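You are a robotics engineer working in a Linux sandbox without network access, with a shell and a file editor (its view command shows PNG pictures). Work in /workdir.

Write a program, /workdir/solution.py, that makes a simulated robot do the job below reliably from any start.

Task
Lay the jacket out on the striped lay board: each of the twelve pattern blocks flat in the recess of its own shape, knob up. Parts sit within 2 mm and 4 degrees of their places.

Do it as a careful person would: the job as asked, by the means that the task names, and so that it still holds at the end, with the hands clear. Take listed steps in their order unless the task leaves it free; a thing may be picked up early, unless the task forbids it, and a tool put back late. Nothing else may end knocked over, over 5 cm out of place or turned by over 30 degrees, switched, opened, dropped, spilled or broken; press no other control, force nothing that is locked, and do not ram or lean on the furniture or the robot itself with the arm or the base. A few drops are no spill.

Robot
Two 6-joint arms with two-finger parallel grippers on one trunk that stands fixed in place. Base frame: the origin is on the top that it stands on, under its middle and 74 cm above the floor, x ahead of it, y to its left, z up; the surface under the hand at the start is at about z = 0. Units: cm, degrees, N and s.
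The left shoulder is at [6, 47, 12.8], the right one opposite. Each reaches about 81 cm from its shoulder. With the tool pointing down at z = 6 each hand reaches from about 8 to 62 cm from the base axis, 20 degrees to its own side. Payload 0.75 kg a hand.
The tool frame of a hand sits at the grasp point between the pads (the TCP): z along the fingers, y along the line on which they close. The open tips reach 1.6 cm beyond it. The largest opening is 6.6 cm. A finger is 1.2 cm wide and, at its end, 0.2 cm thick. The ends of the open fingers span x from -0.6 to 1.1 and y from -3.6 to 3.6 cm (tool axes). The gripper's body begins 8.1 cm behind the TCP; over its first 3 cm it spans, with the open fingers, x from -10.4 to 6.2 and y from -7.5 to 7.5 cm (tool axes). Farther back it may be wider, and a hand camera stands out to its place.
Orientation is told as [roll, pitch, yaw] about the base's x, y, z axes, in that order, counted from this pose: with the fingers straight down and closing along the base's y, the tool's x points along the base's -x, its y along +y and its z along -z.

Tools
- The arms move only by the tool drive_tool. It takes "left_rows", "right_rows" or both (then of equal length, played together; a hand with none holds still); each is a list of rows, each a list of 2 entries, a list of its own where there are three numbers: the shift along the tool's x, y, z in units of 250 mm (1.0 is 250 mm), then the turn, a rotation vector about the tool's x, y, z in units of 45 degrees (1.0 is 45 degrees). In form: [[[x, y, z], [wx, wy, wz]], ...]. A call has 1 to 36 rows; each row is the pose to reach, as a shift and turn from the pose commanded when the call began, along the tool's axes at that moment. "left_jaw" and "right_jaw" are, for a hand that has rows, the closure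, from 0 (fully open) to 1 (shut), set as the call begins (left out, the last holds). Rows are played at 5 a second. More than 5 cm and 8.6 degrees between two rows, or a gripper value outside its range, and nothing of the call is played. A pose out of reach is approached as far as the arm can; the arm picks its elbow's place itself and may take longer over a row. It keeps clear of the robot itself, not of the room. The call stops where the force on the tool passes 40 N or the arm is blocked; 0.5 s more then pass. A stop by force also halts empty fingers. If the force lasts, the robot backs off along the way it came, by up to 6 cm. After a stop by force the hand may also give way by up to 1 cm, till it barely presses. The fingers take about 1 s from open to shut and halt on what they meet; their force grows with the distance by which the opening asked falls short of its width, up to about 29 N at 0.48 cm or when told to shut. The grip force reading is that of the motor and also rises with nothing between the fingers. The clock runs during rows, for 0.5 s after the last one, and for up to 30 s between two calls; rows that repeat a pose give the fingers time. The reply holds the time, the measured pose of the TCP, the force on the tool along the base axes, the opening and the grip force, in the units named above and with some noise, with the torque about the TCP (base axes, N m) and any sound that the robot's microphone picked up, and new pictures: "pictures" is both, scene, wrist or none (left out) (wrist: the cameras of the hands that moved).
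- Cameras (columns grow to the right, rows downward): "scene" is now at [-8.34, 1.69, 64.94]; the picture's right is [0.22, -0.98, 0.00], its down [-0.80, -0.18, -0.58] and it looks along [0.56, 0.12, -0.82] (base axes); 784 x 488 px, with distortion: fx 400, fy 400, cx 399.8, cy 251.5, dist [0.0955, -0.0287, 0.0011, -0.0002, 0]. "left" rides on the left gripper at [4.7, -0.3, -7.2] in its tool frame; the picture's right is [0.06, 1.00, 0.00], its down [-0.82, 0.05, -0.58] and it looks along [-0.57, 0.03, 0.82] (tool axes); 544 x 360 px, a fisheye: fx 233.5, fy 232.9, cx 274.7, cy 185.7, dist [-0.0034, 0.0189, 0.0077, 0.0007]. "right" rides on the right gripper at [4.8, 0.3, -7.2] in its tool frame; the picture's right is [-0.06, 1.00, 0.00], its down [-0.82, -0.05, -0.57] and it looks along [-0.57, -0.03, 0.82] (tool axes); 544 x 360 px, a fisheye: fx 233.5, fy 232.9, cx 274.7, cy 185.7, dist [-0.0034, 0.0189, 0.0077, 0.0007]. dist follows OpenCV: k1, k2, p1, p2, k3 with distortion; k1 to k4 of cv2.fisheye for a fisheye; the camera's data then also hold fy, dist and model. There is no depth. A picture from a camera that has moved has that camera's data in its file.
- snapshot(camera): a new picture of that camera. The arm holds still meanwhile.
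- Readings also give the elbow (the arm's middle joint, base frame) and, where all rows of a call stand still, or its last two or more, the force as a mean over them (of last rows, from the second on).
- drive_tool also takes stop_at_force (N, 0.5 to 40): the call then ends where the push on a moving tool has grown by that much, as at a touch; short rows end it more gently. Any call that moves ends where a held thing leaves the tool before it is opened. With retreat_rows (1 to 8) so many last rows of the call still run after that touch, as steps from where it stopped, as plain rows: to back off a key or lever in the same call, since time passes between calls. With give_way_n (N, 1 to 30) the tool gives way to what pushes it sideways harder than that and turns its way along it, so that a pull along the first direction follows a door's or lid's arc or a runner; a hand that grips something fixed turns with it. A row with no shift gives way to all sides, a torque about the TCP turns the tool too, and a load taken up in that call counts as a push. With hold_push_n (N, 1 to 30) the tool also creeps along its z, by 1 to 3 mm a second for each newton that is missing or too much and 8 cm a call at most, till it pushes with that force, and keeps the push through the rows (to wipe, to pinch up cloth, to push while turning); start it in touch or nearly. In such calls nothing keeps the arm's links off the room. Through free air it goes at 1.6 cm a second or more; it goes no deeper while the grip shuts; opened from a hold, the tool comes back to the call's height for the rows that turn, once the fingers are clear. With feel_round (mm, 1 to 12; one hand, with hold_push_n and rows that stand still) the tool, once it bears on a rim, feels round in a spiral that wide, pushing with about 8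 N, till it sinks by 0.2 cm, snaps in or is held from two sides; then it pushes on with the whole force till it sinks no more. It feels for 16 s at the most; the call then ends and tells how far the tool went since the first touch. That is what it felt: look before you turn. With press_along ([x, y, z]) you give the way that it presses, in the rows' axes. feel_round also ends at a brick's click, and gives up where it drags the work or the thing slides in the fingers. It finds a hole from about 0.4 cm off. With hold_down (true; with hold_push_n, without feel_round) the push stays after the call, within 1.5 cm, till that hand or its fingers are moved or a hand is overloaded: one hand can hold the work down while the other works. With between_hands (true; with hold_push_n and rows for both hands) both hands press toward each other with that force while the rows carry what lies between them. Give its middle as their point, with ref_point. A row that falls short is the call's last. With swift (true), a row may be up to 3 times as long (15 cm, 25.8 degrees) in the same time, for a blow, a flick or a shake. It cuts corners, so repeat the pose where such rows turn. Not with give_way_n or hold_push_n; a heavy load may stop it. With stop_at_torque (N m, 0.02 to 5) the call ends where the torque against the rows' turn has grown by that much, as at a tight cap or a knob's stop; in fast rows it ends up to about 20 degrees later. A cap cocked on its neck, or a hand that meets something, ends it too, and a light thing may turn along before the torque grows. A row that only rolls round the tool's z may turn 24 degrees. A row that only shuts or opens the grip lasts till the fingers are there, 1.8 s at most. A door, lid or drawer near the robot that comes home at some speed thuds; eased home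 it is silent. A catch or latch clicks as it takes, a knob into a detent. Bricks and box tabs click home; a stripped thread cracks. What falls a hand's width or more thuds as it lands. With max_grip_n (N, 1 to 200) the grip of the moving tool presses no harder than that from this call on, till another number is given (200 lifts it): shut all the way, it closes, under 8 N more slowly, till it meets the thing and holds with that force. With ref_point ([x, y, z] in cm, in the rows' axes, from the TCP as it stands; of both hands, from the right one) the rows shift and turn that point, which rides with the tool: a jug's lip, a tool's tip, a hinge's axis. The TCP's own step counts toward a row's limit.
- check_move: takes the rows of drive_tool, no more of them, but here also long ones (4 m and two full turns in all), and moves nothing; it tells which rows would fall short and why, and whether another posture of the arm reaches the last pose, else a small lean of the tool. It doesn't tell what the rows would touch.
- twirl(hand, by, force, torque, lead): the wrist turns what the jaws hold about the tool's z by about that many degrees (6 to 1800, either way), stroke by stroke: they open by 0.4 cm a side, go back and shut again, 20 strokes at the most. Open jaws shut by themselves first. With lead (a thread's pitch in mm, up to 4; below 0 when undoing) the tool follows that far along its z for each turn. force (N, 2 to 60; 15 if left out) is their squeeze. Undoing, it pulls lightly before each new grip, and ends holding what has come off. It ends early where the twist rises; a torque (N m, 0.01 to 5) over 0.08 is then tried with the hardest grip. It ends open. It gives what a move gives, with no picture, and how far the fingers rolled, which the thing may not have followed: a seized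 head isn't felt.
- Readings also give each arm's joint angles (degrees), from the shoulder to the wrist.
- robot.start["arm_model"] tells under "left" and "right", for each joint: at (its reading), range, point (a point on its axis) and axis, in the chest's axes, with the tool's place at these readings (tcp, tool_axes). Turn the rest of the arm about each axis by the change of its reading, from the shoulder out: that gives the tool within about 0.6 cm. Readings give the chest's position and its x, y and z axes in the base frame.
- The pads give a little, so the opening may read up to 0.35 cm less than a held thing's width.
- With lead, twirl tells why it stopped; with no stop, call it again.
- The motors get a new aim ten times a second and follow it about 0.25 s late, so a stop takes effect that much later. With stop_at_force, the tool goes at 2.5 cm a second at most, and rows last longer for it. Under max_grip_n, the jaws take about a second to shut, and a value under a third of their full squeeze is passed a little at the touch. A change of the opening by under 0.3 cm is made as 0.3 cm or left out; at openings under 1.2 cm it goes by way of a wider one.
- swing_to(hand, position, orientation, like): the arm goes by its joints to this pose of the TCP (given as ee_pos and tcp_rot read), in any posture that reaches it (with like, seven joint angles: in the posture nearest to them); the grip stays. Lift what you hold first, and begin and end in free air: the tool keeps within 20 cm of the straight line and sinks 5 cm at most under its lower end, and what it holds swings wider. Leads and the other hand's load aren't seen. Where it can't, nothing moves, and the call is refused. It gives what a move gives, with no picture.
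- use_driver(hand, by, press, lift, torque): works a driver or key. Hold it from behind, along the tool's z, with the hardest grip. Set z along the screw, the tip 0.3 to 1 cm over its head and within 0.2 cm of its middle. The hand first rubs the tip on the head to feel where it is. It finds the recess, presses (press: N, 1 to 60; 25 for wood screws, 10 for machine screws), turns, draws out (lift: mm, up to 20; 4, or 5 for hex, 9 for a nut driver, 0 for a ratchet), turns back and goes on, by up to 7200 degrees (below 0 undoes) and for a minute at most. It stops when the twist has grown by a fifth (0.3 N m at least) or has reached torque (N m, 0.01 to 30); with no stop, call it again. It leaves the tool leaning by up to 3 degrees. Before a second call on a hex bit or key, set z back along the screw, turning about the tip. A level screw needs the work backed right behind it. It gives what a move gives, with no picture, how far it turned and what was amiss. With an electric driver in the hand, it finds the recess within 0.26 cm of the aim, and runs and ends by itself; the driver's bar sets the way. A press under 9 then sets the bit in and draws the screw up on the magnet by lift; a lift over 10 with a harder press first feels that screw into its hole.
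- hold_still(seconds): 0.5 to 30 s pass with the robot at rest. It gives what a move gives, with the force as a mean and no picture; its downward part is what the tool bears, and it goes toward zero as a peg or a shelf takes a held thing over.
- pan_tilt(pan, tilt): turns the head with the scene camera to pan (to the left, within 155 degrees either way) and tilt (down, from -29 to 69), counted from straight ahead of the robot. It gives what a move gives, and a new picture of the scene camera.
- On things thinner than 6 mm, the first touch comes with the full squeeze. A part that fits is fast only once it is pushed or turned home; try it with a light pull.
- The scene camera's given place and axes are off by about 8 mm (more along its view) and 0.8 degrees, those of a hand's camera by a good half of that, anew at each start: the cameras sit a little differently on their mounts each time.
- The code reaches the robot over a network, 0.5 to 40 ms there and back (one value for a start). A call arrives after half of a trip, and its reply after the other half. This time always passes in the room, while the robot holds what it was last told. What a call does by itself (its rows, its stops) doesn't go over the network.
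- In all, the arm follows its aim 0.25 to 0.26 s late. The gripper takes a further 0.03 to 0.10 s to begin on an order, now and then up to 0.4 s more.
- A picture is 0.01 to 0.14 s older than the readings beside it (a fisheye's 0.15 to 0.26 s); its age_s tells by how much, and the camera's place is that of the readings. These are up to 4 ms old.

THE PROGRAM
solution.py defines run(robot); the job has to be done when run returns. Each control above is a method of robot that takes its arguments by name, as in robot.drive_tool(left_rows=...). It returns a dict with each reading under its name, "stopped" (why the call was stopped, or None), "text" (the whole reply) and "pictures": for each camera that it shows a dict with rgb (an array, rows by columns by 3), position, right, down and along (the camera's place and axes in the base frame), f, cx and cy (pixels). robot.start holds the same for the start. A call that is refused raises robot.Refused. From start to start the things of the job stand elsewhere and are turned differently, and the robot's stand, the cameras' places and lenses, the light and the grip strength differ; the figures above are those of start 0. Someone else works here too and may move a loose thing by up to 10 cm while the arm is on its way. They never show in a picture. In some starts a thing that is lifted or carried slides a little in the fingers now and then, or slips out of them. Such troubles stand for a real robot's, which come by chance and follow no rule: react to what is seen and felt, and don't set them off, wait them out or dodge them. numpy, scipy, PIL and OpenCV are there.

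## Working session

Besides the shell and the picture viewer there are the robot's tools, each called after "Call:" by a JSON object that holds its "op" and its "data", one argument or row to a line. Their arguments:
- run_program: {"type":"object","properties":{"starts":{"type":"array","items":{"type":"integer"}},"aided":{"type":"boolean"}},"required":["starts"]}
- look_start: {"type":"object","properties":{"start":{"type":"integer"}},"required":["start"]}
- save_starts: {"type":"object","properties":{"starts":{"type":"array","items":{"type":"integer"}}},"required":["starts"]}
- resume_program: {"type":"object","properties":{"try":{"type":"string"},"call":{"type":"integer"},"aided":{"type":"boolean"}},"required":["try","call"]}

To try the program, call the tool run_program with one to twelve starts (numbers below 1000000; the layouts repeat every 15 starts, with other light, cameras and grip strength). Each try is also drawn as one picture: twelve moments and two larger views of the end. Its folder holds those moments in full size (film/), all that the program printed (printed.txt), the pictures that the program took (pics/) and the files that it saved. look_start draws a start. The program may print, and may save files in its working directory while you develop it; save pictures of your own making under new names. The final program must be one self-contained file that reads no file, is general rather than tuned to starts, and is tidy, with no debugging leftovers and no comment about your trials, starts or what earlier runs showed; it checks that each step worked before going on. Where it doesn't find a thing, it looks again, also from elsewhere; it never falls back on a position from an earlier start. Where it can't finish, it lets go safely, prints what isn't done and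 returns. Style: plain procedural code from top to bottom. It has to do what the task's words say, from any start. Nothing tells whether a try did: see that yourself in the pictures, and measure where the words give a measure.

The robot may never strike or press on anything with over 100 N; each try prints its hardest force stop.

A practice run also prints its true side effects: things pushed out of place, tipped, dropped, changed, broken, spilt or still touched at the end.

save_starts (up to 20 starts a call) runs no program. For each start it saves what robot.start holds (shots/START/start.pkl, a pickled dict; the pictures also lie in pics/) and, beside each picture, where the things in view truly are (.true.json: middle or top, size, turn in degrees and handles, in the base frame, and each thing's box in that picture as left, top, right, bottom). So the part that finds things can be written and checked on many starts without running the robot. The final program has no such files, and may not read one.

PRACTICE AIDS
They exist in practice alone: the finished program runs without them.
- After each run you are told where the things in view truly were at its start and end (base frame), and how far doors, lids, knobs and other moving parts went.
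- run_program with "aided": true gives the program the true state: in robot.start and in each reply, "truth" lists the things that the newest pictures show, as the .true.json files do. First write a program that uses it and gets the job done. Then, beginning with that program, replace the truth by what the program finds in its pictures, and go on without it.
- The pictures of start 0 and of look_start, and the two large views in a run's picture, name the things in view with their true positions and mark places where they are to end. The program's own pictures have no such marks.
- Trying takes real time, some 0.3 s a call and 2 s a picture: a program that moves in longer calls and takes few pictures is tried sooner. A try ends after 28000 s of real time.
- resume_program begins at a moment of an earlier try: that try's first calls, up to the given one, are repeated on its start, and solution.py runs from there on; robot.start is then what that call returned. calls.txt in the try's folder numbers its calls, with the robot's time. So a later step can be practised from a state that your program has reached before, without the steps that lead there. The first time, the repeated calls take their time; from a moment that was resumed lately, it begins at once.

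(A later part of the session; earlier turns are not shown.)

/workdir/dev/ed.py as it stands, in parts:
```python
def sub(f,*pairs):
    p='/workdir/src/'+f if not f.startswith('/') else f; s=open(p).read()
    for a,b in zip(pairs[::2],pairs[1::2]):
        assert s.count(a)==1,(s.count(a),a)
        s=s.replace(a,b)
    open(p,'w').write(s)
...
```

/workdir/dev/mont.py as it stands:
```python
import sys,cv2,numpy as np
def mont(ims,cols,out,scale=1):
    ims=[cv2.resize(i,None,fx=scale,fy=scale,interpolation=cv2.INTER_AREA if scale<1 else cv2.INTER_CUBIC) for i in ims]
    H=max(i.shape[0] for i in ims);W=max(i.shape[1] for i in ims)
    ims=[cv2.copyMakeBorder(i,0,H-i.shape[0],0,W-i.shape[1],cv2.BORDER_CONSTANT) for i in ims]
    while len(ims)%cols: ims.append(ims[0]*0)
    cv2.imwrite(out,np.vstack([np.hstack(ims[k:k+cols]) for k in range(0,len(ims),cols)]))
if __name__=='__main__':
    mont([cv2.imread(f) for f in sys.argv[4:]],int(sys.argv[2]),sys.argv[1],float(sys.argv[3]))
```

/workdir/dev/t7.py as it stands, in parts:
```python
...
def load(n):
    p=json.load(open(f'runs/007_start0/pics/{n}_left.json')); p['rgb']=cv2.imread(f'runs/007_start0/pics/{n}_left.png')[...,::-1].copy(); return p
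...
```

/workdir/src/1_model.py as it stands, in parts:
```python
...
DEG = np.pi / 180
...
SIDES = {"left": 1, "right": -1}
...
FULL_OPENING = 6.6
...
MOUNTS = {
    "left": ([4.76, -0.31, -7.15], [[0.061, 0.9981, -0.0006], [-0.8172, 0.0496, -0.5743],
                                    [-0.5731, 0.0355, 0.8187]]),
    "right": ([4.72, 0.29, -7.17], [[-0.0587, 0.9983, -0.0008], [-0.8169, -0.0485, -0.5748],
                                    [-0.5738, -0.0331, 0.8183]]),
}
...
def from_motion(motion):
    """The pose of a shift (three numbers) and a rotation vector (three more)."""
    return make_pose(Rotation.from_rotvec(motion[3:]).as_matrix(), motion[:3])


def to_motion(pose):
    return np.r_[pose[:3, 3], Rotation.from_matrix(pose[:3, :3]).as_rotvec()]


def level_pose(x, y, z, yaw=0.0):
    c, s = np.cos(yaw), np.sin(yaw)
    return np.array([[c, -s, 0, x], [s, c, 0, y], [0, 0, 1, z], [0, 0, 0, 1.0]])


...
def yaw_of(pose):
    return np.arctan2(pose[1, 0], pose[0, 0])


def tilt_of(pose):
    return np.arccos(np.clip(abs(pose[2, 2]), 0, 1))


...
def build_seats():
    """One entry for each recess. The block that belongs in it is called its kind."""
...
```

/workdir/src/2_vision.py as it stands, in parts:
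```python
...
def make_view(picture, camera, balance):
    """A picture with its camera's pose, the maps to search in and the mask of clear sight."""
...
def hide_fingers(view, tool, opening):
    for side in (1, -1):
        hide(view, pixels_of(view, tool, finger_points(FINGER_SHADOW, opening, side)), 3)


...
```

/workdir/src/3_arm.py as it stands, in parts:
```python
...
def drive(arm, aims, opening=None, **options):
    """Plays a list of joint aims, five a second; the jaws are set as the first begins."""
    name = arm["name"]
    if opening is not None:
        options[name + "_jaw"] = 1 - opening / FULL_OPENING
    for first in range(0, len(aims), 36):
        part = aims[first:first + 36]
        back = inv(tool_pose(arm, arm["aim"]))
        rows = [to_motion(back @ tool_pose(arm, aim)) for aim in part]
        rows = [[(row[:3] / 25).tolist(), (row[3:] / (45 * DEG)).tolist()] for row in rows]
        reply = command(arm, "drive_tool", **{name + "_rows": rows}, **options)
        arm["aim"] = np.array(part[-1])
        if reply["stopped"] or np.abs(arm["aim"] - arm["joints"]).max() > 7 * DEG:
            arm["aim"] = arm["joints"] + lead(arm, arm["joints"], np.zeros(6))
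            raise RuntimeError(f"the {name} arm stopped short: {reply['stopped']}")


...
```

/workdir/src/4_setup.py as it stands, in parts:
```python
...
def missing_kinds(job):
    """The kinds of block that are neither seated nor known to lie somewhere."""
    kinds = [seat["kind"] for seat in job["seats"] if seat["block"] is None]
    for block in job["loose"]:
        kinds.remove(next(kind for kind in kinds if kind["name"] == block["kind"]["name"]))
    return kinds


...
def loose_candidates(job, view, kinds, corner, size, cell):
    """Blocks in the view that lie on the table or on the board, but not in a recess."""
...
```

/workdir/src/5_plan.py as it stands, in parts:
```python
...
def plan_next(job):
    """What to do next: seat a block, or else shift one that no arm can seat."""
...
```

```bash
cd /workdir && ls runs | tail -20; ls runs/013_start17; ls runs/013_start17/pics | wc -l; grep -n "DROP\|collar" runs/013_start17/printed.txt | head -60; cat dev/dbg.py; cat dev/t21.py; cat dev/lib.py
```

```text
008_start0
009_start1
009_start2
009_start3
009_start4
012_start10
012_start11
012_start12
012_start13
012_start14
012_start15
012_start4
012_start5
012_start6
012_start7
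012_start8
012_start9
013_start17
013_start19
013_start28
calls.txt
film
film.png
pics
printed.txt
solution.py
284
39:[28 83s] found tan collar 0.88 (56.26 2.04 0.75 yaw 59.8 tilt 0.0)
185:[192 398s] DROPPED tan pocket (45.52 2.31 6.70 yaw -4.4 tilt 0.0)
192:[197 409s] found tan collar 0.90 (56.26 2.04 0.75 yaw 59.8 tilt 0.0)
223:[223 455s] PLAN tan collar left tilt 32 heading -100 seat (56.26 2.04 0.75 yaw 59.8 tilt 0.0) -> (30.69 -7.99 2.40 yaw -1.3 tilt 0.0)
225:[225 460s]    fit tan collar 116 0.93 <0.0 -0.0 -0.0 mm -0.18 0.08 -0.06>
226:[225 460s]     candidate tan collar 0.90
227:[225 460s]    fit tan collar 29 0.24 <0.1 -0.3 0.2 mm 0.03 -0.03 0.26>
229:[225 460s]     candidate tan collar 0.36
230:[225 460s]   look tan collar (56.24 2.06 0.77 yaw 59.6 tilt 0.2) moved <0.0 0.3 0.2 mm -0.19 0.08 -0.23>
232:[227 464s]    fit tan collar 113 0.90 <0.1 0.2 0.5 mm -0.79 -0.25 0.57>
235:[233 478s] DROPPED tan collar (30.81 -9.02 6.70 yaw -17.9 tilt 0.0)
248:[243 508s] found tan collar 0.60 (31.10 -7.53 3.42 yaw -177.9 tilt 54.4)
256:[243 508s] PLAN tan collar right tilt 12 heading 80 seat (31.10 -7.53 3.42 yaw -177.9 tilt 54.4) -> (30.69 -7.99 2.40 yaw -1.3 tilt 0.0)
264:[245 520s]    fit tan collar 96 0.85 <0.3 -3.1 1.4 mm 16.69 1.04 -2.13>
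266:[245 520s]     candidate tan collar 0.43
267:[245 520s]    fit tan collar 53 0.46 <4.0 1.9 -0.4 mm -3.84 1.59 3.20>
269:[245 520s]     candidate tan collar 0.36
270:[245 520s]   look tan collar (31.12 -7.60 4.48 yaw -174.9 tilt 49.1) moved <-1.9 -8.0 6.7 mm 102.28 -13.85 2.81>
271:[245 520s] PLAN tan collar left tilt 12 heading -70 seat (31.12 -7.60 4.48 yaw -174.9 tilt 49.1) -> (30.69 -7.99 2.40 yaw -1.3 tilt 0.0)
273:[248 537s]    fit tan collar 93 0.79 <0.4 -2.6 0.4 mm 11.82 1.16 -3.44>
275:[248 537s]     candidate tan collar 0.35
276:[248 537s]    fit tan collar 94 0.80 <0.9 -1.0 1.6 mm 12.07 0.67 -2.54>
278:[248 537s]     candidate tan collar 0.35
279:[248 537s]    fit tan collar 54 0.46 <-0.8 -3.4 1.9 mm -3.02 -0.24 -1.27>
281:[248 537s]     candidate tan collar 0.35
282:[248 537s]    fit tan collar 51 0.43 <-1.9 -1.3 0.4 mm -6.75 -0.35 -4.78>
284:[248 537s]     candidate tan collar 0.31
285:[248 537s]   look tan collar (31.19 -7.67 4.09 yaw -0.4 tilt 54.4) moved <-0.8 -2.4 -3.1 mm -1.01 137.29 107.79>
286:[248 537s] PLAN tan collar right tilt 12 heading -70 seat (31.19 -7.67 4.09 yaw -0.4 tilt 54.4) -> (30.69 -7.99 2.40 yaw -1.3 tilt 0.0)
288:[251 553s]    fit tan collar 103 0.85 <3.9 8.6 3.4 mm 1.17 0.19 -1.04>
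289:[251 553s]     candidate tan collar 0.61
299:[251 553s]   look tan collar (30.98 -7.72 4.70 yaw -176.0 tilt 49.4) moved <-2.4 4.5 3.8 mm 5.17 -138.12 -108.07>
300:[251 553s] PLAN tan collar left tilt 12 heading -70 seat (30.98 -7.72 4.70 yaw -176.0 tilt 49.4) -> (30.69 -7.99 2.40 yaw -1.3 tilt 0.0)
308:[254 570s]    fit tan collar 51 0.43 <-2.5 -5.6 3.0 mm -5.36 0.38 -1.34>
310:[254 570s]     candidate tan collar 0.21
335:[260 604s]    fit tan collar 52 0.45 <-4.5 1.9 -0.5 mm -4.16 -1.65 -2.94>
337:[260 604s]     candidate tan collar 0.27
338:[260 604s]    fit tan collar 52 0.46 <-0.2 1.0 0.7 mm 0.51 0.40 -0.72>
340:[260 604s]     candidate tan collar 0.27
455:[284 740s]    fit tan collar 98 0.84 <0.0 -0.9 2.1 mm 12.95 0.25 -0.17>
457:[284 740s]     candidate tan collar 0.35
458:[284 740s]    fit tan collar 48 0.44 <-1.1 -3.1 1.3 mm -2.62 -0.34 -1.77>
460:[284 740s]     candidate tan collar 0.34
479:[290 774s]    fit tan collar 102 0.88 <-0.4 -0.7 1.9 mm 11.81 -0.67 1.82>
480:[290 774s]     candidate tan collar 0.35
481:[290 774s]    fit tan collar 50 0.45 <-0.3 -5.8 3.1 mm -3.12 -0.37 -0.42>
483:[290 774s]     candidate tan collar 0.33
487:[290 774s]    fit tan collar 48 0.41 <-0.1 -8.0 4.3 mm -3.65 -0.22 -0.65>
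489:[290 774s]     candidate tan collar 0.28
490:[290 774s]   look tan collar (31.04 -7.56 4.60 yaw 0.7 tilt 54.8) moved <6.0 -1.9 0.6 mm 1.96 134.13 113.17>
491:[290 774s] PLAN tan collar right tilt 12 heading -70 seat (31.04 -7.56 4.60 yaw 0.7 tilt 54.8) -> (30.69 -7.99 2.40 yaw -1.3 tilt 0.0)
574:[308 872s]    fit tan collar 94 0.86 <2.2 -5.7 -0.9 mm 12.33 0.92 -0.63>
575:[308 872s]     candidate tan collar 0.41
579:[308 872s]   look tan collar (31.27 -7.59 4.40 yaw -1.5 tilt 53.5) moved <6.0 3.0 1.3 mm -6.91 129.76 112.63>
580:[308 872s] PLAN tan collar right tilt 8 heading -70 seat (31.27 -7.59 4.40 yaw -1.5 tilt 53.5) -> (30.69 -7.99 2.40 yaw -1.3 tilt 0.0)
597:[314 904s]    fit tan collar 95 0.82 <1.8 -5.2 -0.6 mm 12.71 0.53 0.01>
599:[314 904s]     candidate tan collar 0.43
600:[314 904s]    fit tan collar 74 0.64 <3.4 -7.7 -2.4 mm 11.79 2.32 -2.12>
602:[314 904s]     candidate tan collar 0.30
606:[314 904s]    fit tan collar 46 0.40 <-5.0 2.6 -1.3 mm -4.93 0.04 -0.42>


# ---------------------------------------------------------------- debugging aids
np.set_printoptions(precision=2, suppress=True, linewidth=220)
DBG = {"n": 0, "clock": 0, "dropped": set(), "rng": None}
def dbg(*a): print("[%d %.0fs]" % (DBG["n"], DBG["clock"]), *a, flush=True)
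def show(T): return "(%.2f %.2f %.2f yaw %.1f tilt %.1f)" % (*T[:3, 3], yaw_of(T) / DEG, tilt_of(T) / DEG)
def show6(T):
    m = to_motion(T); return "<%.1f %.1f %.1f mm %.2f %.2f %.2f>" % (*(10 * m[:3]), *(m[3:] / DEG))
def exact(T): return " ".join("%.5f" % v for v in to_motion(T))
def force(arm): return "F", arm["reply"].get(arm["name"] + "_mean force", arm["reply"][arm["name"] + "_ft_force"])
def DBG_STOP(job): return sum(map(len, job["failed"].values())) >= STOP_TRIES or sum(s["block"] is not None for s in job["seats"]) >= STOP_SEATED
def DBG_DROP(job, arm, goal):
    """Test of the recovery: lets a block fall over the board."""
    name = arm["held"]["kind"]["name"]
    if DBG["rng"] is None: DBG["rng"] = np.random.default_rng(int(abs(job["board"][0, 3]) * 1e4))
    rng = DBG["rng"]
    if not DROPS or name in DBG["dropped"] or sum(s["block"] is not None for s in job["seats"]) < 12 - DROPS: return
    DBG["dropped"].add(name)
    for _ in range(30):
        pose = level_pose(*rng.uniform(-8, 8, 2), CARRY_Z - goal[2, 3]) @ goal @ level_pose(0, 0, 0, rng.uniform(-0.7, 0.7))
        joints = joints_for(arm, pose @ inv(arm["held"]["pose"]))
        if joints is not None and over_board(job, pose, 1): break
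    travel(job, arm, joints); set_jaws(arm, 3.0); dbg("DROPPED", name, show(pose)); raise RuntimeError("test drop")
class Recorder:
    def __init__(self, robot):
        self.robot, self.start, self.Refused = robot, robot.start, robot.Refused
    def __getattr__(self, name):
        def call(**kw):
            reply = getattr(self.robot, name)(**kw)
            DBG["n"] += 1; DBG["clock"] = reply.get("clock", DBG["clock"])
            if reply["stopped"] or "short" in reply["text"]: dbg("!!", reply["stopped"], [l for l in reply["text"].split("\n") if "short" in l])
            for l in reply["text"].split("\n"):
                if "sound" in l or "heard" in l: dbg("!!", l)
            return reply
        return call
exec(open('/workdir/dev/lib.py').read())
KN={1:0,4:1,2:2,3:3,5:4,10:5,6:6,9:7,7:8,8:9,11:10,12:11}
FL={2,5,9,4,11,12}
seats=build_seats(); kinds=[s['kind'] for s in seats[:11]]
def truth(i):
    tr=json.load(open(f'/workdir/shots/{i}/pics/000_scene.true.json')); tr=tr if isinstance(tr,list) else tr['things']
    if len(tr)<13:
        tr=json.load(open(f'/workdir/shots/{i%15}/pics/000_scene.true.json')); tr=tr if isinstance(tr,list) else tr['things']
    B=level_pose(*tr[0]['centre'][:2],BOARD_TOP,tr[0]['yaw']*DEG); out=[]
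    for k in range(1,13):
        kind=seats[KN[k]]['kind']; o=kind['outline']; c=(o.max(0)+o.min(0))/2
        out.append({'kind':kind,'pose':level_pose(*tr[k]['centre'][:2],PLATE,(tr[k]['yaw']+180*(k in FL))*DEG)@level_pose(-c[0],-c[1],0)})
    return B,out
def pic(f):
    p=json.load(open(f[:-4]+'.json')); p['rgb']=cv2.imread(f)[...,::-1].copy(); return p
def head(i,p=None):
    p=p or pickle.load(open(f'/workdir/shots/{i}/start.pkl','rb'))['pictures']['scene']; B,T=truth(i)
    v=make_view(p,rawcam(p),[1,1,1]); b=seek_board(v,seats,B[:2,3]-30,(60,60),yaw_of(B)+np.arange(-6,7,2)*DEG); f=fit_board(v,b,seats,(5,4,3,2,2),[2,2,2,.03,.03,.06])
    return make_view(p,B@inv(f['pose'])@rawcam(p),white_balance(v,f['pose'],seats)),B,T
def knob_dark(view,kind,pose):
    knob=sample(view['bright'],pixels_of(view,pose,[(0,0,z) for z in (.5,.8,1.1)])).mean()
    top=np.median(sample(view['bright'],pixels_of(view,pose,kind['edge'][0]*.75)))
    return knob/top
if __name__=='__main__':
    rows=[]
    for i in map(int,sys.argv[1:]):
        v,B,T=head(i); t0=time.time()
        c=[k for k in seek_blocks(v,kinds,(-35,-70),(120,140),PLATE,.25) if k['rank']>.25]; t1=time.time()
        for k in c:
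            f=fit_block(v,k['kind'],k['pose'],[.6,.6,.01,.002,.002,6*DEG],(3,))
            t=min(T,key=lambda t:norm(t['pose'][:2,3]-f['pose'][:2,3])); d=norm(t['pose'][:2,3]-f['pose'][:2,3])
            dy=abs(wrapped(yaw_of(f['pose'])-yaw_of(t['pose'])))/DEG
            if 'belt' in t['kind']['name']: dy=min(dy,180-dy)
            rows.append((i,[x is t for x in T].index(True) if d<6 else -1,k['kind']['name'],t['kind']['name'],d,dy,k['score'],k['rank'],f['share'],f['count'],knob_dark(v,k['kind'],f['pose']),*f['pose'][:2,3]))
        print(i,len(c),'%.1f %.1f'%(t1-t0,time.time()-t1),flush=True)
    pickle.dump(rows,open(f'/tmp/rows{sys.argv[1]}.pkl','wb'))
import sys,glob,json,pickle,time,warnings
warnings.simplefilter('ignore')
sys.path.insert(0,'/workdir/dev')
for f in sorted(glob.glob('/workdir/src/[0-9]*.py')): exec(compile(open(f).read(),f,'exec'))
from mont import mont
np.set_printoptions(precision=2,suppress=True,linewidth=220)
def rawcam(p): return make_pose(np.array([p['right'],p['down'],p['along']]).T,p['position'])
def draw(im,px,col,s=1):
    for u,v in px:
        if abs(u)<2000 and abs(v)<2000: cv2.circle(im,(int(((u+.5)*s-.5)*16),int(((v+.5)*s-.5)*16)),10,col,-1,cv2.LINE_AA,4)
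def canvas(view,s=1):
    im=view['rgb'][...,::-1].astype(np.float32); im=im*(0.6+0.4*view['clear'][...,None]); im[...,2]+=(1-view['clear'])*25
    return cv2.resize(np.clip(im,0,255).astype(np.uint8),None,fx=s,fy=s,interpolation=cv2.INTER_CUBIC)
```

```bash
cd /workdir && grep -n "view " runs/013_start17/printed.txt | awk '{print NR, $0}' | cut -c1-60 | sed -n 45,75p; ls runs/013_start17/pics | grep png | sed -n 45,80p | tr '\n' ' '; cat dev/mont.py
```

```text
45 187:[197 409s] view scene -7.78051 0.13543 64.75857 -1.90
46 202:[199 420s] view left 45.78137 10.16537 15.72459 2.174
47 206:[201 425s] view left 45.63829 9.63278 11.76005 2.1785
48 210:[209 436s] view left 41.97862 4.01291 13.16420 2.1786
49 213:[213 441s] view left 42.26152 4.15538 10.08374 2.1740
50 220:[223 455s] view left 42.32458 4.03372 13.48481 2.1733
51 224:[225 460s] view left 48.97192 8.39316 11.46602 1.7909
52 231:[227 464s] view left 49.46863 7.85196 7.87990 1.79247
53 237:[238 490s] view scene -7.78051 0.13543 64.75857 -1.90
54 243:[239 495s] view scene -9.23740 0.13539 63.32874 -2.02
55 244:[240 497s] view scene -9.35173 4.81012 64.73639 -2.33
56 245:[241 500s] view scene -9.18474 -4.57045 64.73650 -1.2
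57 246:[242 504s] view scene -14.87622 7.20760 63.79098 -2.7
58 247:[243 508s] view scene -14.59902 -7.15712 63.79120 -0.
59 257:[245 520s] view right 30.87594 -12.75269 18.15842 -3.
60 272:[248 537s] view left 33.80716 -3.86892 19.15864 0.515
61 287:[251 553s] view right 30.00080 -13.16218 18.92456 -2.
62 301:[254 570s] view left 33.01732 -3.94270 19.42523 0.500
63 313:[257 587s] view right 31.45973 -13.33865 20.27939 -2.
64 328:[260 604s] view left 31.33886 -3.12569 19.05876 0.202
65 343:[263 622s] view right 32.01104 -13.32444 18.83308 -2.
66 358:[266 639s] view left 31.73749 -3.46659 18.89649 0.244
67 373:[269 656s] view right 31.30062 -12.71453 20.28101 -2.
68 388:[272 673s] view left 31.04334 -2.80590 19.22239 0.186
69 403:[275 690s] view right 31.83934 -13.09070 19.60937 -2.
70 418:[278 707s] view left 31.27430 -3.11317 19.29790 0.207
71 433:[281 724s] view right 32.17689 -13.32338 18.94297 -2.
72 448:[284 740s] view left 31.56085 -3.56146 19.02595 0.232
73 463:[287 757s] view right 31.98549 -13.52630 18.56730 -2.
74 478:[290 774s] view left 31.21032 -3.67680 19.82577 0.210
75 492:[293 790s] view right 28.84118 -13.06553 19.24282 -2.
212_left.png 215_left.png 217_left.png 231_scene.png 233_left.png 235_left.png 244_left.png 248_left.png 258_left.png 261_left.png 263_left.png 275_scene.png 276_scene.png 277_scene.png 278_scene.png 279_scene.png 280_scene.png 282_right.png 286_left.png 289_right.png 293_left.png 296_right.png 300_left.png 303_right.png 307_left.png 310_right.png 314_left.png 317_right.png 320_left.png 324_right.png 327_left.png 331_right.png 334_left.png 337_right.png 341_left.png 344_right.png import sys,cv2,numpy as np
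def mont(ims,cols,out,scale=1):
    ims=[cv2.resize(i,None,fx=scale,fy=scale,interpolation=cv2.INTER_AREA if scale<1 else cv2.INTER_CUBIC) for i in ims]
    H=max(i.shape[0] for i in ims);W=max(i.shape[1] for i in ims)
    ims=[cv2.copyMakeBorder(i,0,H-i.shape[0],0,W-i.shape[1],cv2.BORDER_CONSTANT) for i in ims]
    while len(ims)%cols: ims.append(ims[0]*0)
    cv2.imwrite(out,np.vstack([np.hstack(ims[k:k+cols]) for k in range(0,len(ims),cols)]))
if __name__=='__main__':
    mont([cv2.imread(f) for f in sys.argv[4:]],int(sys.argv[2]),sys.argv[1],float(sys.argv[3]))
```

```bash
cd /workdir && python3 - <<'E'
import cv2,sys
sys.path.insert(0,'dev')
from mont import mont
p='runs/013_start17/pics/'
a=[cv2.imread(p+f) for f in ('282_right.png','286_left.png','289_right.png')]
s=cv2.imread(p+'275_scene.png')
mont([cv2.resize(i[40:280,130:450],None,fx=2.4,fy=2.4,interpolation=cv2.INTER_CUBIC) for i in a]+[cv2.resize(s[130:370,270:590],None,fx=2.4,fy=2.4,interpolation=cv2.INTER_CUBIC)],2,'v/a.png')
E
```

```text
(no output)
```

View /workdir/v/a.png

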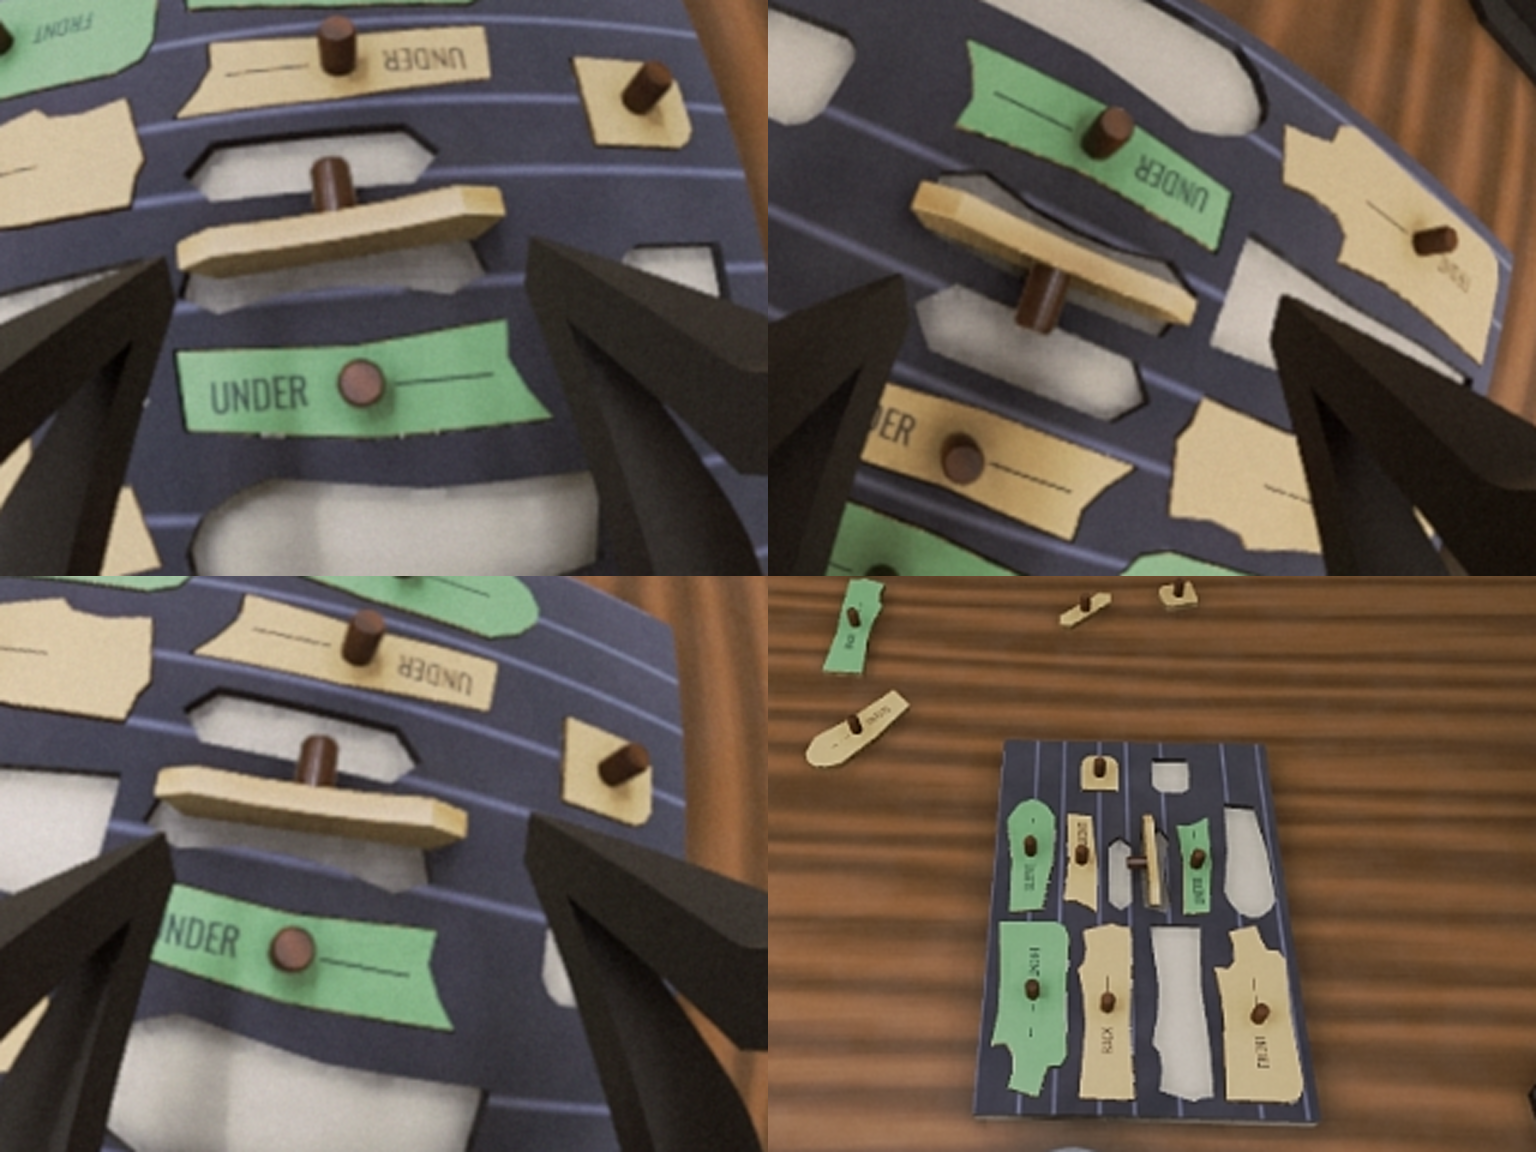

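```bash
cd /workdir && grep -n "DROPPED\|found green forepart\|PLAN\|Stop\|Taking\|Not in\|Once" runs/013_start19/printed.txt | tail -40 | cut -c1-200; grep -n "calibration cost" runs/013_start19/printed.txt | tail -1; ls runs/013_start19/pics | grep scene.png | tr '\n' ' '; grep "view scene" runs/013_start19/printed.txt | cut -c1-120
```

```text
44:[29 91s] PLAN green sleeve right tilt 0 heading 90 seat (42.50 -41.14 0.75 yaw -91.1 tilt 0.0) -> (19.82 -1.20 2.40 yaw 90.1 tilt 0.0)
73:[54 136s] PLAN tan backpart right tilt 0 heading -90 seat (51.61 -34.55 0.76 yaw 97.4 tilt 0.0) -> (26.98 -16.51 2.40 yaw 90.1 tilt 0.0)
96:[78 181s] PLAN tan forepart right tilt 0 heading 80 seat (24.94 -40.58 0.79 yaw -104.6 tilt 0.0) -> (39.37 -17.24 2.40 yaw 90.1 tilt 0.0)
118:[104 227s] PLAN tan undersleeve left tilt 0 heading 90 seat (51.18 37.43 0.75 yaw -10.8 tilt 0.0) -> (24.54 -2.06 2.40 yaw 90.1 tilt 0.0)
141:[133 287s] PLAN tan sleeve left tilt 12 heading -110 seat (34.20 30.88 0.74 yaw 96.7 tilt 0.0) -> (40.14 -1.58 2.40 yaw 90.1 tilt 0.0)
163:[160 335s] PLAN tan belt right tilt 12 heading -140 seat (59.56 -20.64 0.75 yaw -162.5 tilt 0.0) -> (28.18 -3.20 2.40 yaw 90.1 tilt 0.0)
191:[188 388s] PLAN green undersleeve right tilt 16 heading -130 seat (65.70 -34.57 0.76 yaw -179.3 tilt 0.0) -> (35.31 -2.32 2.40 yaw 90.1 tilt 0.0)
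200:[198 411s] DROPPED green undersleeve (41.33 -1.01 6.70 yaw 117.2 tilt 0.0)
201:Taking stock, as test drop.
204:[203 422s] found green forepart 0.95 (19.33 27.61 0.74 yaw -25.4 tilt 0.0)
215:[203 422s] PLAN green undersleeve right tilt 8 heading -80 seat (42.07 -1.06 3.06 yaw 114.2 tilt 0.0) -> (35.31 -2.32 2.40 yaw 90.1 tilt 0.0)
240:[231 475s] PLAN tan collar right tilt 32 heading -90 seat (58.65 -5.07 0.75 yaw 134.5 tilt 0.0) -> (31.39 -2.79 2.40 yaw 90.1 tilt 0.0)
249:[242 496s] DROPPED tan collar (35.79 -6.74 6.70 yaw 112.6 tilt 0.0)
250:Taking stock, as test drop.
253:[247 506s] found green forepart 0.95 (19.33 27.61 0.74 yaw -25.4 tilt 0.0)
263:[247 506s] PLAN tan collar right tilt 0 heading 60 seat (35.22 -6.91 4.36 yaw 119.5 tilt 0.0) -> (31.39 -2.79 2.40 yaw 90.1 tilt 0.0)
276:[253 525s] PLAN tan collar right tilt 0 heading 60 seat (36.03 -6.87 3.28 yaw 122.1 tilt 3.8) -> (31.39 -2.79 2.40 yaw 90.1 tilt 0.0)
303:[278 560s] PLAN green forepart left tilt 24 heading -130 seat (19.33 27.61 0.74 yaw -25.4 tilt 0.0) -> (20.64 -15.49 2.40 yaw 90.1 tilt 0.0)
312:[290 596s] DROPPED green forepart (16.81 -13.36 6.70 yaw 85.3 tilt 0.0)
313:Taking stock, as test drop.
324:[301 624s] found green forepart 0.58 (15.53 -13.09 0.80 yaw 92.4 tilt 0.0)
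332:[301 624s] PLAN green backpart left tilt 32 heading -150 seat (45.90 23.47 0.76 yaw 93.6 tilt 0.0) -> (33.15 -16.22 2.40 yaw 90.1 tilt 0.0)
341:[313 650s] DROPPED green backpart (28.65 -8.52 6.70 yaw 129.9 tilt 0.0)
342:Taking stock, as test drop.
353:[324 680s] found green forepart 0.59 (15.53 -13.08 0.80 yaw 92.3 tilt 0.0)
358:[324 680s] PLAN green backpart right tilt 0 heading -90 seat (29.15 -9.00 2.81 yaw 134.0 tilt 11.1) -> (33.15 -16.22 2.40 yaw 90.1 tilt 0.0)
420:[384 791s] PLAN tan pocket left tilt 32 heading 20 shift (67.61 17.58 0.75 yaw -35.3 tilt 0.0) -> (53.00 24.00 0.75 yaw -35.8 tilt 0.0)
429:[403 831s] PLAN tan pocket left tilt 0 heading 90 seat (53.22 23.93 0.75 yaw -36.0 tilt 0.0) -> (26.26 8.32 2.40 yaw 90.1 tilt 0.0)
438:[413 859s] DROPPED tan pocket (24.70 5.72 6.70 yaw 109.9 tilt 0.0)
439:Taking stock, as test drop.
449:[424 885s] found green forepart 0.59 (15.50 -13.06 0.80 yaw 91.9 tilt 0.0)
457:[424 885s] PLAN tan pocket left tilt 0 heading -90 seat (25.70 5.31 2.87 yaw 111.1 tilt 6.9) -> (26.26 8.32 2.40 yaw 90.1 tilt 0.0)
480:[448 925s] PLAN tan pocket right tilt 64 heading -60 shift (73.07 -9.05 0.76 yaw 101.7 tilt 0.0) -> (53.00 15.00 0.75 yaw 125.0 tilt 0.0)
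485:[451 940s] PLAN tan pocket right tilt 64 heading 10 shift (73.13 -8.91 0.51 yaw 20.2 tilt 0.4) -> (29.00 27.00 0.75 yaw 63.4 tilt 0.0)
496:[470 975s] PLAN tan pocket left tilt 0 heading -90 seat (28.85 27.02 0.75 yaw 63.9 tilt 0.0) -> (33.44 8.45 2.40 yaw -89.9 tilt 0.0)
525:[505 1053s] found green forepart 0.59 (15.50 -13.09 0.80 yaw 91.7 tilt 0.0)
543:[511 1068s] found green forepart 0.59 (15.56 -13.07 0.81 yaw 92.4 tilt 0.0)
561:[517 1083s] found green forepart 0.59 (15.51 -13.09 0.80 yaw 91.8 tilt 0.0)
579:[523 1098s] found green forepart 0.60 (15.51 -13.09 0.80 yaw 91.7 tilt 0.0)
590:Not in their recesses: green forepart.
29:[26 73s] calibration cost 25.8 (29.85 -6.38 2.30 yaw 90.1 tilt 0.0) [ 0.71 -0.4  -0.32 -2.42 -1.03  1.51  0.09  0.31  0.28] [-1.55 -1.38  0.35  4.   -0.91  1.21  0.56  0.57  0.27]
000_scene.png 003_scene.png 038_scene.png 039_scene.png 238_scene.png 285_scene.png 337_scene.png 338_scene.png 339_scene.png 340_scene.png 341_scene.png 342_scene.png 361_scene.png 362_scene.png 363_scene.png 364_scene.png 365_scene.png 366_scene.png 465_scene.png 466_scene.png 467_scene.png 468_scene.png 469_scene.png 470_scene.png 549_scene.png 550_scene.png 551_scene.png 552_scene.png 553_scene.png 554_scene.png 555_scene.png 556_scene.png 557_scene.png 558_scene.png 559_scene.png 560_scene.png 561_scene.png 562_scene.png 563_scene.png 564_scene.png 565_scene.png 566_scene.png 567_scene.png 568_scene.png 569_scene.png 570_scene.png 571_scene.png 572_scene.png [3 4s] view scene -8.56000 0.01000 64.50000 -1.90735 1.90468 -0.54470 1.000 1.000 1.000
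[28 82s] view scene -7.69168 -0.43820 63.77018 -1.89322 1.90723 -0.55012 0.991 0.989 1.021
[29 91s] view scene -9.30162 -0.43846 62.37233 -2.00606 2.02075 -0.38565 0.991 0.989 1.021
[203 422s] view scene -7.66978 -0.43820 63.79245 -1.89160 1.90560 -0.55232 0.991 0.989 1.021
[247 506s] view scene -7.66972 -0.43820 63.79252 -1.89155 1.90555 -0.55239 0.991 0.989 1.021
[296 610s] view scene -7.66972 -0.43820 63.79252 -1.89155 1.90555 -0.55239 0.991 0.989 1.021
[297 612s] view scene -9.30144 -0.43846 62.37247 -2.00594 2.02063 -0.38584 0.991 0.989 1.021
[298 615s] view scene -8.92030 4.39905 63.78164 -2.31441 1.21957 -0.35057 0.991 0.989 1.021
[299 617s] view scene -9.44647 -5.13691 63.78180 -1.27641 2.48053 -0.72044 0.991 0.989 1.021
[300 620s] view scene -14.28249 7.10343 62.83121 -2.68632 0.24797 -0.05203 0.991 0.989 1.021
[301 624s] view scene -15.17842 -7.25021 62.83150 -0.25021 3.01578 -0.68249 0.991 0.989 1.021
[319 664s] view scene -7.67072 -0.44969 63.79225 -1.89026 1.90754 -0.55265 0.991 0.989 1.021
[320 668s] view scene -9.30214 -0.44956 62.37247 -2.00442 2.02233 -0.38614 0.991 0.989 1.021
[321 670s] view scene -8.94142 4.39967 63.77025 -2.31646 1.21869 -0.34927 0.991 0.989 1.021
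[322 673s] view scene -9.45717 -5.12609 63.77040 -1.27737 2.48137 -0.71852 0.991 0.989 1.021
[323 676s] view scene -14.29348 7.09272 62.81993 -2.68810 0.24660 -0.05155 0.991 0.989 1.021
[324 680s] view scene -15.16714 -7.23942 62.82022 -0.25295 3.01588 -0.67989 0.991 0.989 1.021
[419 873s] view scene -7.69146 -0.43888 63.77087 -1.89203 1.90757 -0.55103 0.991 0.989 1.021
[420 875s] view scene -9.31296 -0.43888 62.36145 -2.00619 2.02213 -0.38464 0.991 0.989 1.021
[421 877s] view scene -8.93063 4.41041 63.78144 -2.31542 1.21785 -0.34993 0.991 0.989 1.021
[422 879s] view scene -9.44698 -5.13703 63.78163 -1.27602 2.48102 -0.72032 0.991 0.989 1.021
[423 882s] view scene -14.28194 7.10318 62.83139 -2.68604 0.24890 -0.05232 0.991 0.989 1.021
[424 885s] view scene -15.15668 -7.25098 62.83163 -0.25323 3.01502 -0.68259 0.991 0.989 1.021
[500 1041s] view scene -7.69277 -0.44980 63.76987 -1.89188 1.90939 -0.55038 0.991 0.989 1.021
[501 1043s] view scene -9.30250 -0.44967 62.37223 -2.00454 2.02267 -0.38587 0.991 0.989 1.021
[502 1044s] view scene -8.92034 4.38857 63.78149 -2.31431 1.22015 -0.35063 0.991 0.989 1.021
[503 1046s] view scene -9.44709 -5.13711 63.78165 -1.27584 2.48112 -0.72038 0.991 0.989 1.021
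[504 1049s] view scene -14.28288 7.10365 62.83112 -2.68652 0.24719 -0.05189 0.991 0.989 1.021
[505 1053s] view scene -15.17962 -7.25967 62.83140 -0.24813 3.01631 -0.68240 0.991 0.989 1.021
[506 1056s] view scene -7.69174 -0.43831 63.77019 -1.89313 1.90736 -0.55017 0.991 0.989 1.021
[507 1058s] view scene -9.29079 -0.43845 62.37301 -2.00550 2.02019 -0.38652 0.991 0.989 1.021
[508 1060s] view scene -8.91985 4.39953 63.79232 -2.31385 1.21900 -0.35094 0.991 0.989 1.021
[509 1062s] view scene -9.43533 -5.13685 63.79244 -1.27708 2.47937 -0.72108 0.991 0.989 1.021
[510 1064s] view scene -14.28216 7.11430 62.83216 -2.68509 0.24814 -0.05223 0.991 0.989 1.021
[511 1068s] view scene -15.17908 -7.24918 62.82070 -0.24932 3.01641 -0.68099 0.991 0.989 1.021
[512 1072s] view scene -7.68204 -0.46053 63.78119 -1.89019 1.90932 -0.55192 0.991 0.989 1.021
[513 1073s] view scene -9.32420 -0.45029 62.36116 -2.00459 2.02449 -0.38467 0.991 0.989 1.021
[514 1075s] view scene -8.91988 4.39985 63.79234 -2.31395 1.21865 -0.35081 0.991 0.989 1.021
[515 1077s] view scene -9.43452 -5.12648 63.79252 -1.27808 2.47860 -0.72097 0.991 0.989 1.021
[516 1080s] view scene -14.28227 7.09265 62.82072 -2.68690 0.24864 -0.05210 0.991 0.989 1.021
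[517 1083s] view scene -15.15688 -7.25033 62.83105 -0.25314 3.01540 -0.68146 0.991 0.989 1.021
[518 1087s] view scene -7.67069 -0.44996 63.79245 -1.88989 1.90771 -0.55296 0.991 0.989 1.021
[519 1088s] view scene -9.31278 -0.44978 62.37205 -2.00447 2.02300 -0.38567 0.991 0.989 1.021
[520 1090s] view scene -8.94123 4.40009 63.77058 -2.31627 1.21821 -0.34937 0.991 0.989 1.021
[521 1092s] view scene -9.45729 -5.13640 63.77069 -1.27678 2.48145 -0.71899 0.991 0.989 1.021
[522 1095s] view scene -14.29377 7.09353 62.82041 -2.68755 0.24580 -0.05145 0.991 0.989 1.021
[523 1098s] view scene -15.16829 -7.24941 62.82064 -0.25074 3.01613 -0.68082 0.991 0.989 1.021
```

```bash
cd /workdir && python3 - <<'E'
import cv2,sys
sys.path.insert(0,'dev')
from mont import mont
p='runs/013_start19/pics/'
a=[cv2.imread(p+f) for f in ('549_scene.png','550_scene.png')]
mont([cv2.resize(i[180:488,230:630],None,fx=2,fy=2,interpolation=cv2.INTER_CUBIC) for i in a],2,'v/a.png')
E
```

```text
(no output)
```

View /workdir/v/a.png

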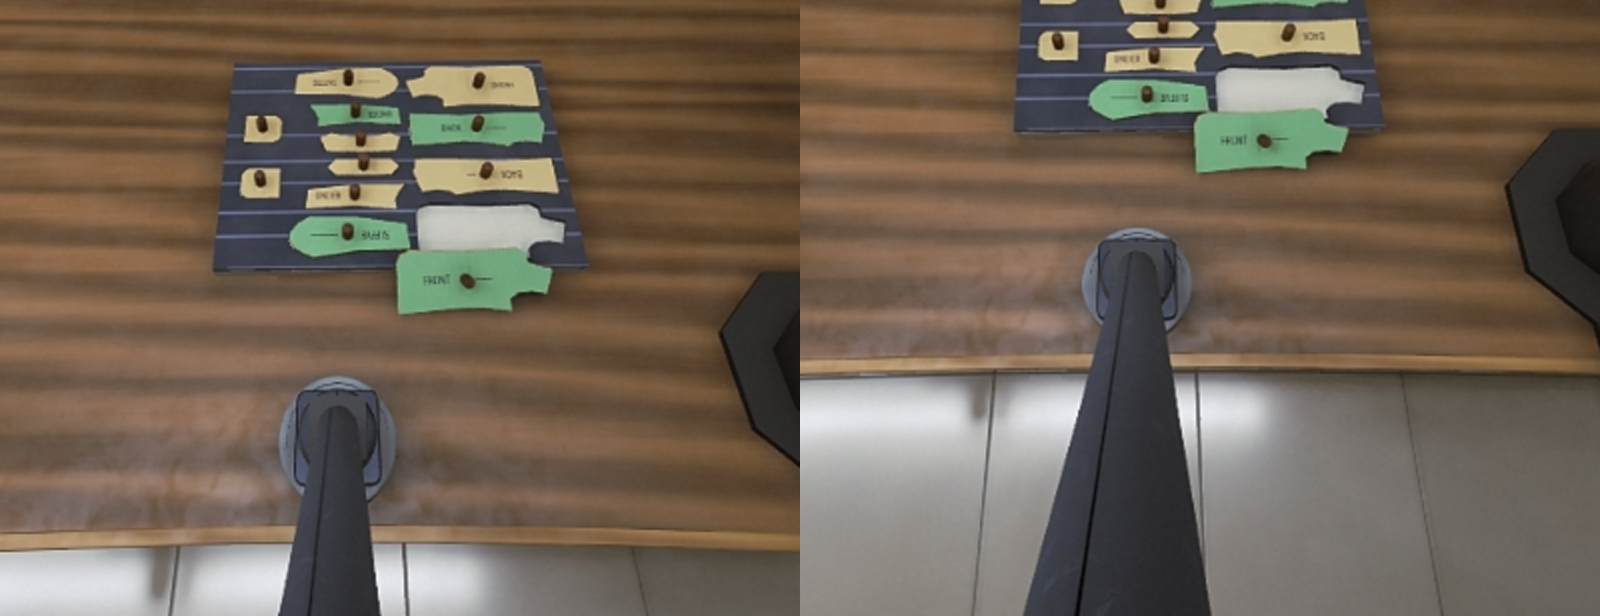

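```bash
cd /workdir && cp -r src src_bak_013 && cat dev/ed.py && python3 - <<'E'
import sys; sys.path.insert(0,'dev')
from ed import *
sub('src/3_arm.py','options[name + "_jaw"] = 1 - opening / FULL_OPENING','options[name + "_jaw"] = max(0.0, 1 - opening / FULL_OPENING)')
E
cat > dev/t40.py <<'E'
# replay helper: views of a dev run
exec(open('/workdir/dev/lib.py').read())
import re,os
def dbg(*a): print('   ',*a) if VERBOSE else None
VERBOSE=False
def show(T): return "(%.2f %.2f %.2f yaw %.1f tilt %.1f)" % (*T[:3, 3], yaw_of(T) / DEG, tilt_of(T) / DEG)
def show6(T):
    m = to_motion(T); return "<%.1f %.1f %.1f mm %.2f %.2f %.2f>" % (*(10 * m[:3]), *(m[3:] / DEG))
def pic(f):
    p=json.load(open(f[:-4]+'.json')); p['rgb']=cv2.imread(f)[...,::-1].copy(); return p
def run_views(run):
    lines=open(f'/workdir/runs/{run}/printed.txt').read().split('\n')
    files=sorted(f for f in glob.glob(f'/workdir/runs/{run}/pics/*.png') if not os.path.basename(f).startswith('000'))
    vs=[l for l in lines if re.match(r'\[\d+ \d+s\] view ',l)]
    out={}
    assert len(vs)==len(files),(len(vs),len(files))
    for l,f in zip(vs,files):
        w=l.split(); out[int(w[0][1:])]=(f,w[3],list(map(float,w[4:])))
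    cal=[l for l in lines if 'calibration cost' in l][-1]; m=re.search(r'\((\S+) (\S+) (\S+) yaw (\S+)',cal)
    board=level_pose(*map(float,m.groups()[:3]),float(m.group(4))*DEG)
    return out,board
def load_view(entry):
    f,cam,n=entry; v=make_view(pic(f),from_motion(np.array(n[:6])),n[-3:])
    if cam!='scene':
        v['tool']=from_motion(np.array(n[6:12])); hide_fingers(v,v['tool'],n[12])
    return v
def fake_arm(name):
    place,axes=MOUNTS[name]
    return {'name':name,'side':SIDES[name],'held':None,'errors':np.zeros(9)}
def fake_job(board,empty):
    seats=build_seats()
    for i,s in enumerate(seats):
        if s['kind']['name'] not in empty and i not in empty: s['block']=s['pose']=s['poses'][0]
    return {'board':board,'seats':seats,'loose':[],'bare':[],'failed':{},'working':None,'arms':[fake_arm(n) for n in SIDES],
            'table':cv2.convexHull(np.float32([(6,47),(6,-47),(70,45),(70,-45)]))}
E
cat > dev/t41.py <<'E'
exec(open('/workdir/dev/t40.py').read())
V,B=run_views('013_start19')
for k in (500,501,502,503):
    job=fake_job(B,['green forepart']); v=load_view(V[k])
    c=loose_candidates(job,v,missing_kinds(job),(-35,-70),(120,140),.25)
    print(k,[('%.2f'%b['rank'],show(b['pose'])) for b in c[:4]])
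    job['loose']=c[:1]
    p=plan_next(job); print('  plan',p and (p['arm']['name'],p['cost'],'seat' in p,tilt_of(p['grip'])/DEG))
E
python3 dev/t41.py
```

```text
def sub(f,*pairs):
    p='/workdir/src/'+f if not f.startswith('/') else f; s=open(p).read()
    for a,b in zip(pairs[::2],pairs[1::2]):
        assert s.count(a)==1,(s.count(a),a)
        s=s.replace(a,b)
    open(p,'w').write(s)
def func(f,name,new):
    import re
    p='/workdir/src/'+f; s=open(p).read(); a=s.index('def %s('%name)
    m=re.search(r'\n\n\n(def |# ---)',s[a:]); b=a+m.start()+1 if m else len(s)
    open(p,'w').write(s[:a]+new.lstrip('\n')+s[b:] if new.strip() else s[:a]+s[b+2:])
500 [('0.59', '(15.50 -13.09 0.80 yaw 91.7 tilt 0.0)'), ('0.11', '(15.69 -14.55 0.78 yaw -86.2 tilt 0.0)')]
  plan None
501 [('0.58', '(15.45 -13.09 0.80 yaw 91.9 tilt 0.0)'), ('0.07', '(15.70 -14.53 0.77 yaw -85.4 tilt 0.0)')]
  plan None
502 [('0.53', '(15.45 -12.80 0.80 yaw 91.8 tilt 0.0)'), ('0.04', '(15.67 -14.23 0.78 yaw -85.7 tilt 0.0)')]
  plan None
503 [('0.58', '(15.33 -13.37 0.81 yaw 92.0 tilt 0.0)'), ('0.40', '(15.35 -13.33 0.78 yaw -86.1 tilt 0.0)')]
  plan NoneTraceback (most recent call last):
  File "<stdin>", line 3, in <module>
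  File "/workdir/dev/ed.py", line 2, in sub
    p='/workdir/src/'+f if not f.startswith('/') else f; s=open(p).read()
                                                           ~~~~^^^
FileNotFoundError: [Errno 2] No such file or directory: '/workdir/src/src/3_arm.py'
```

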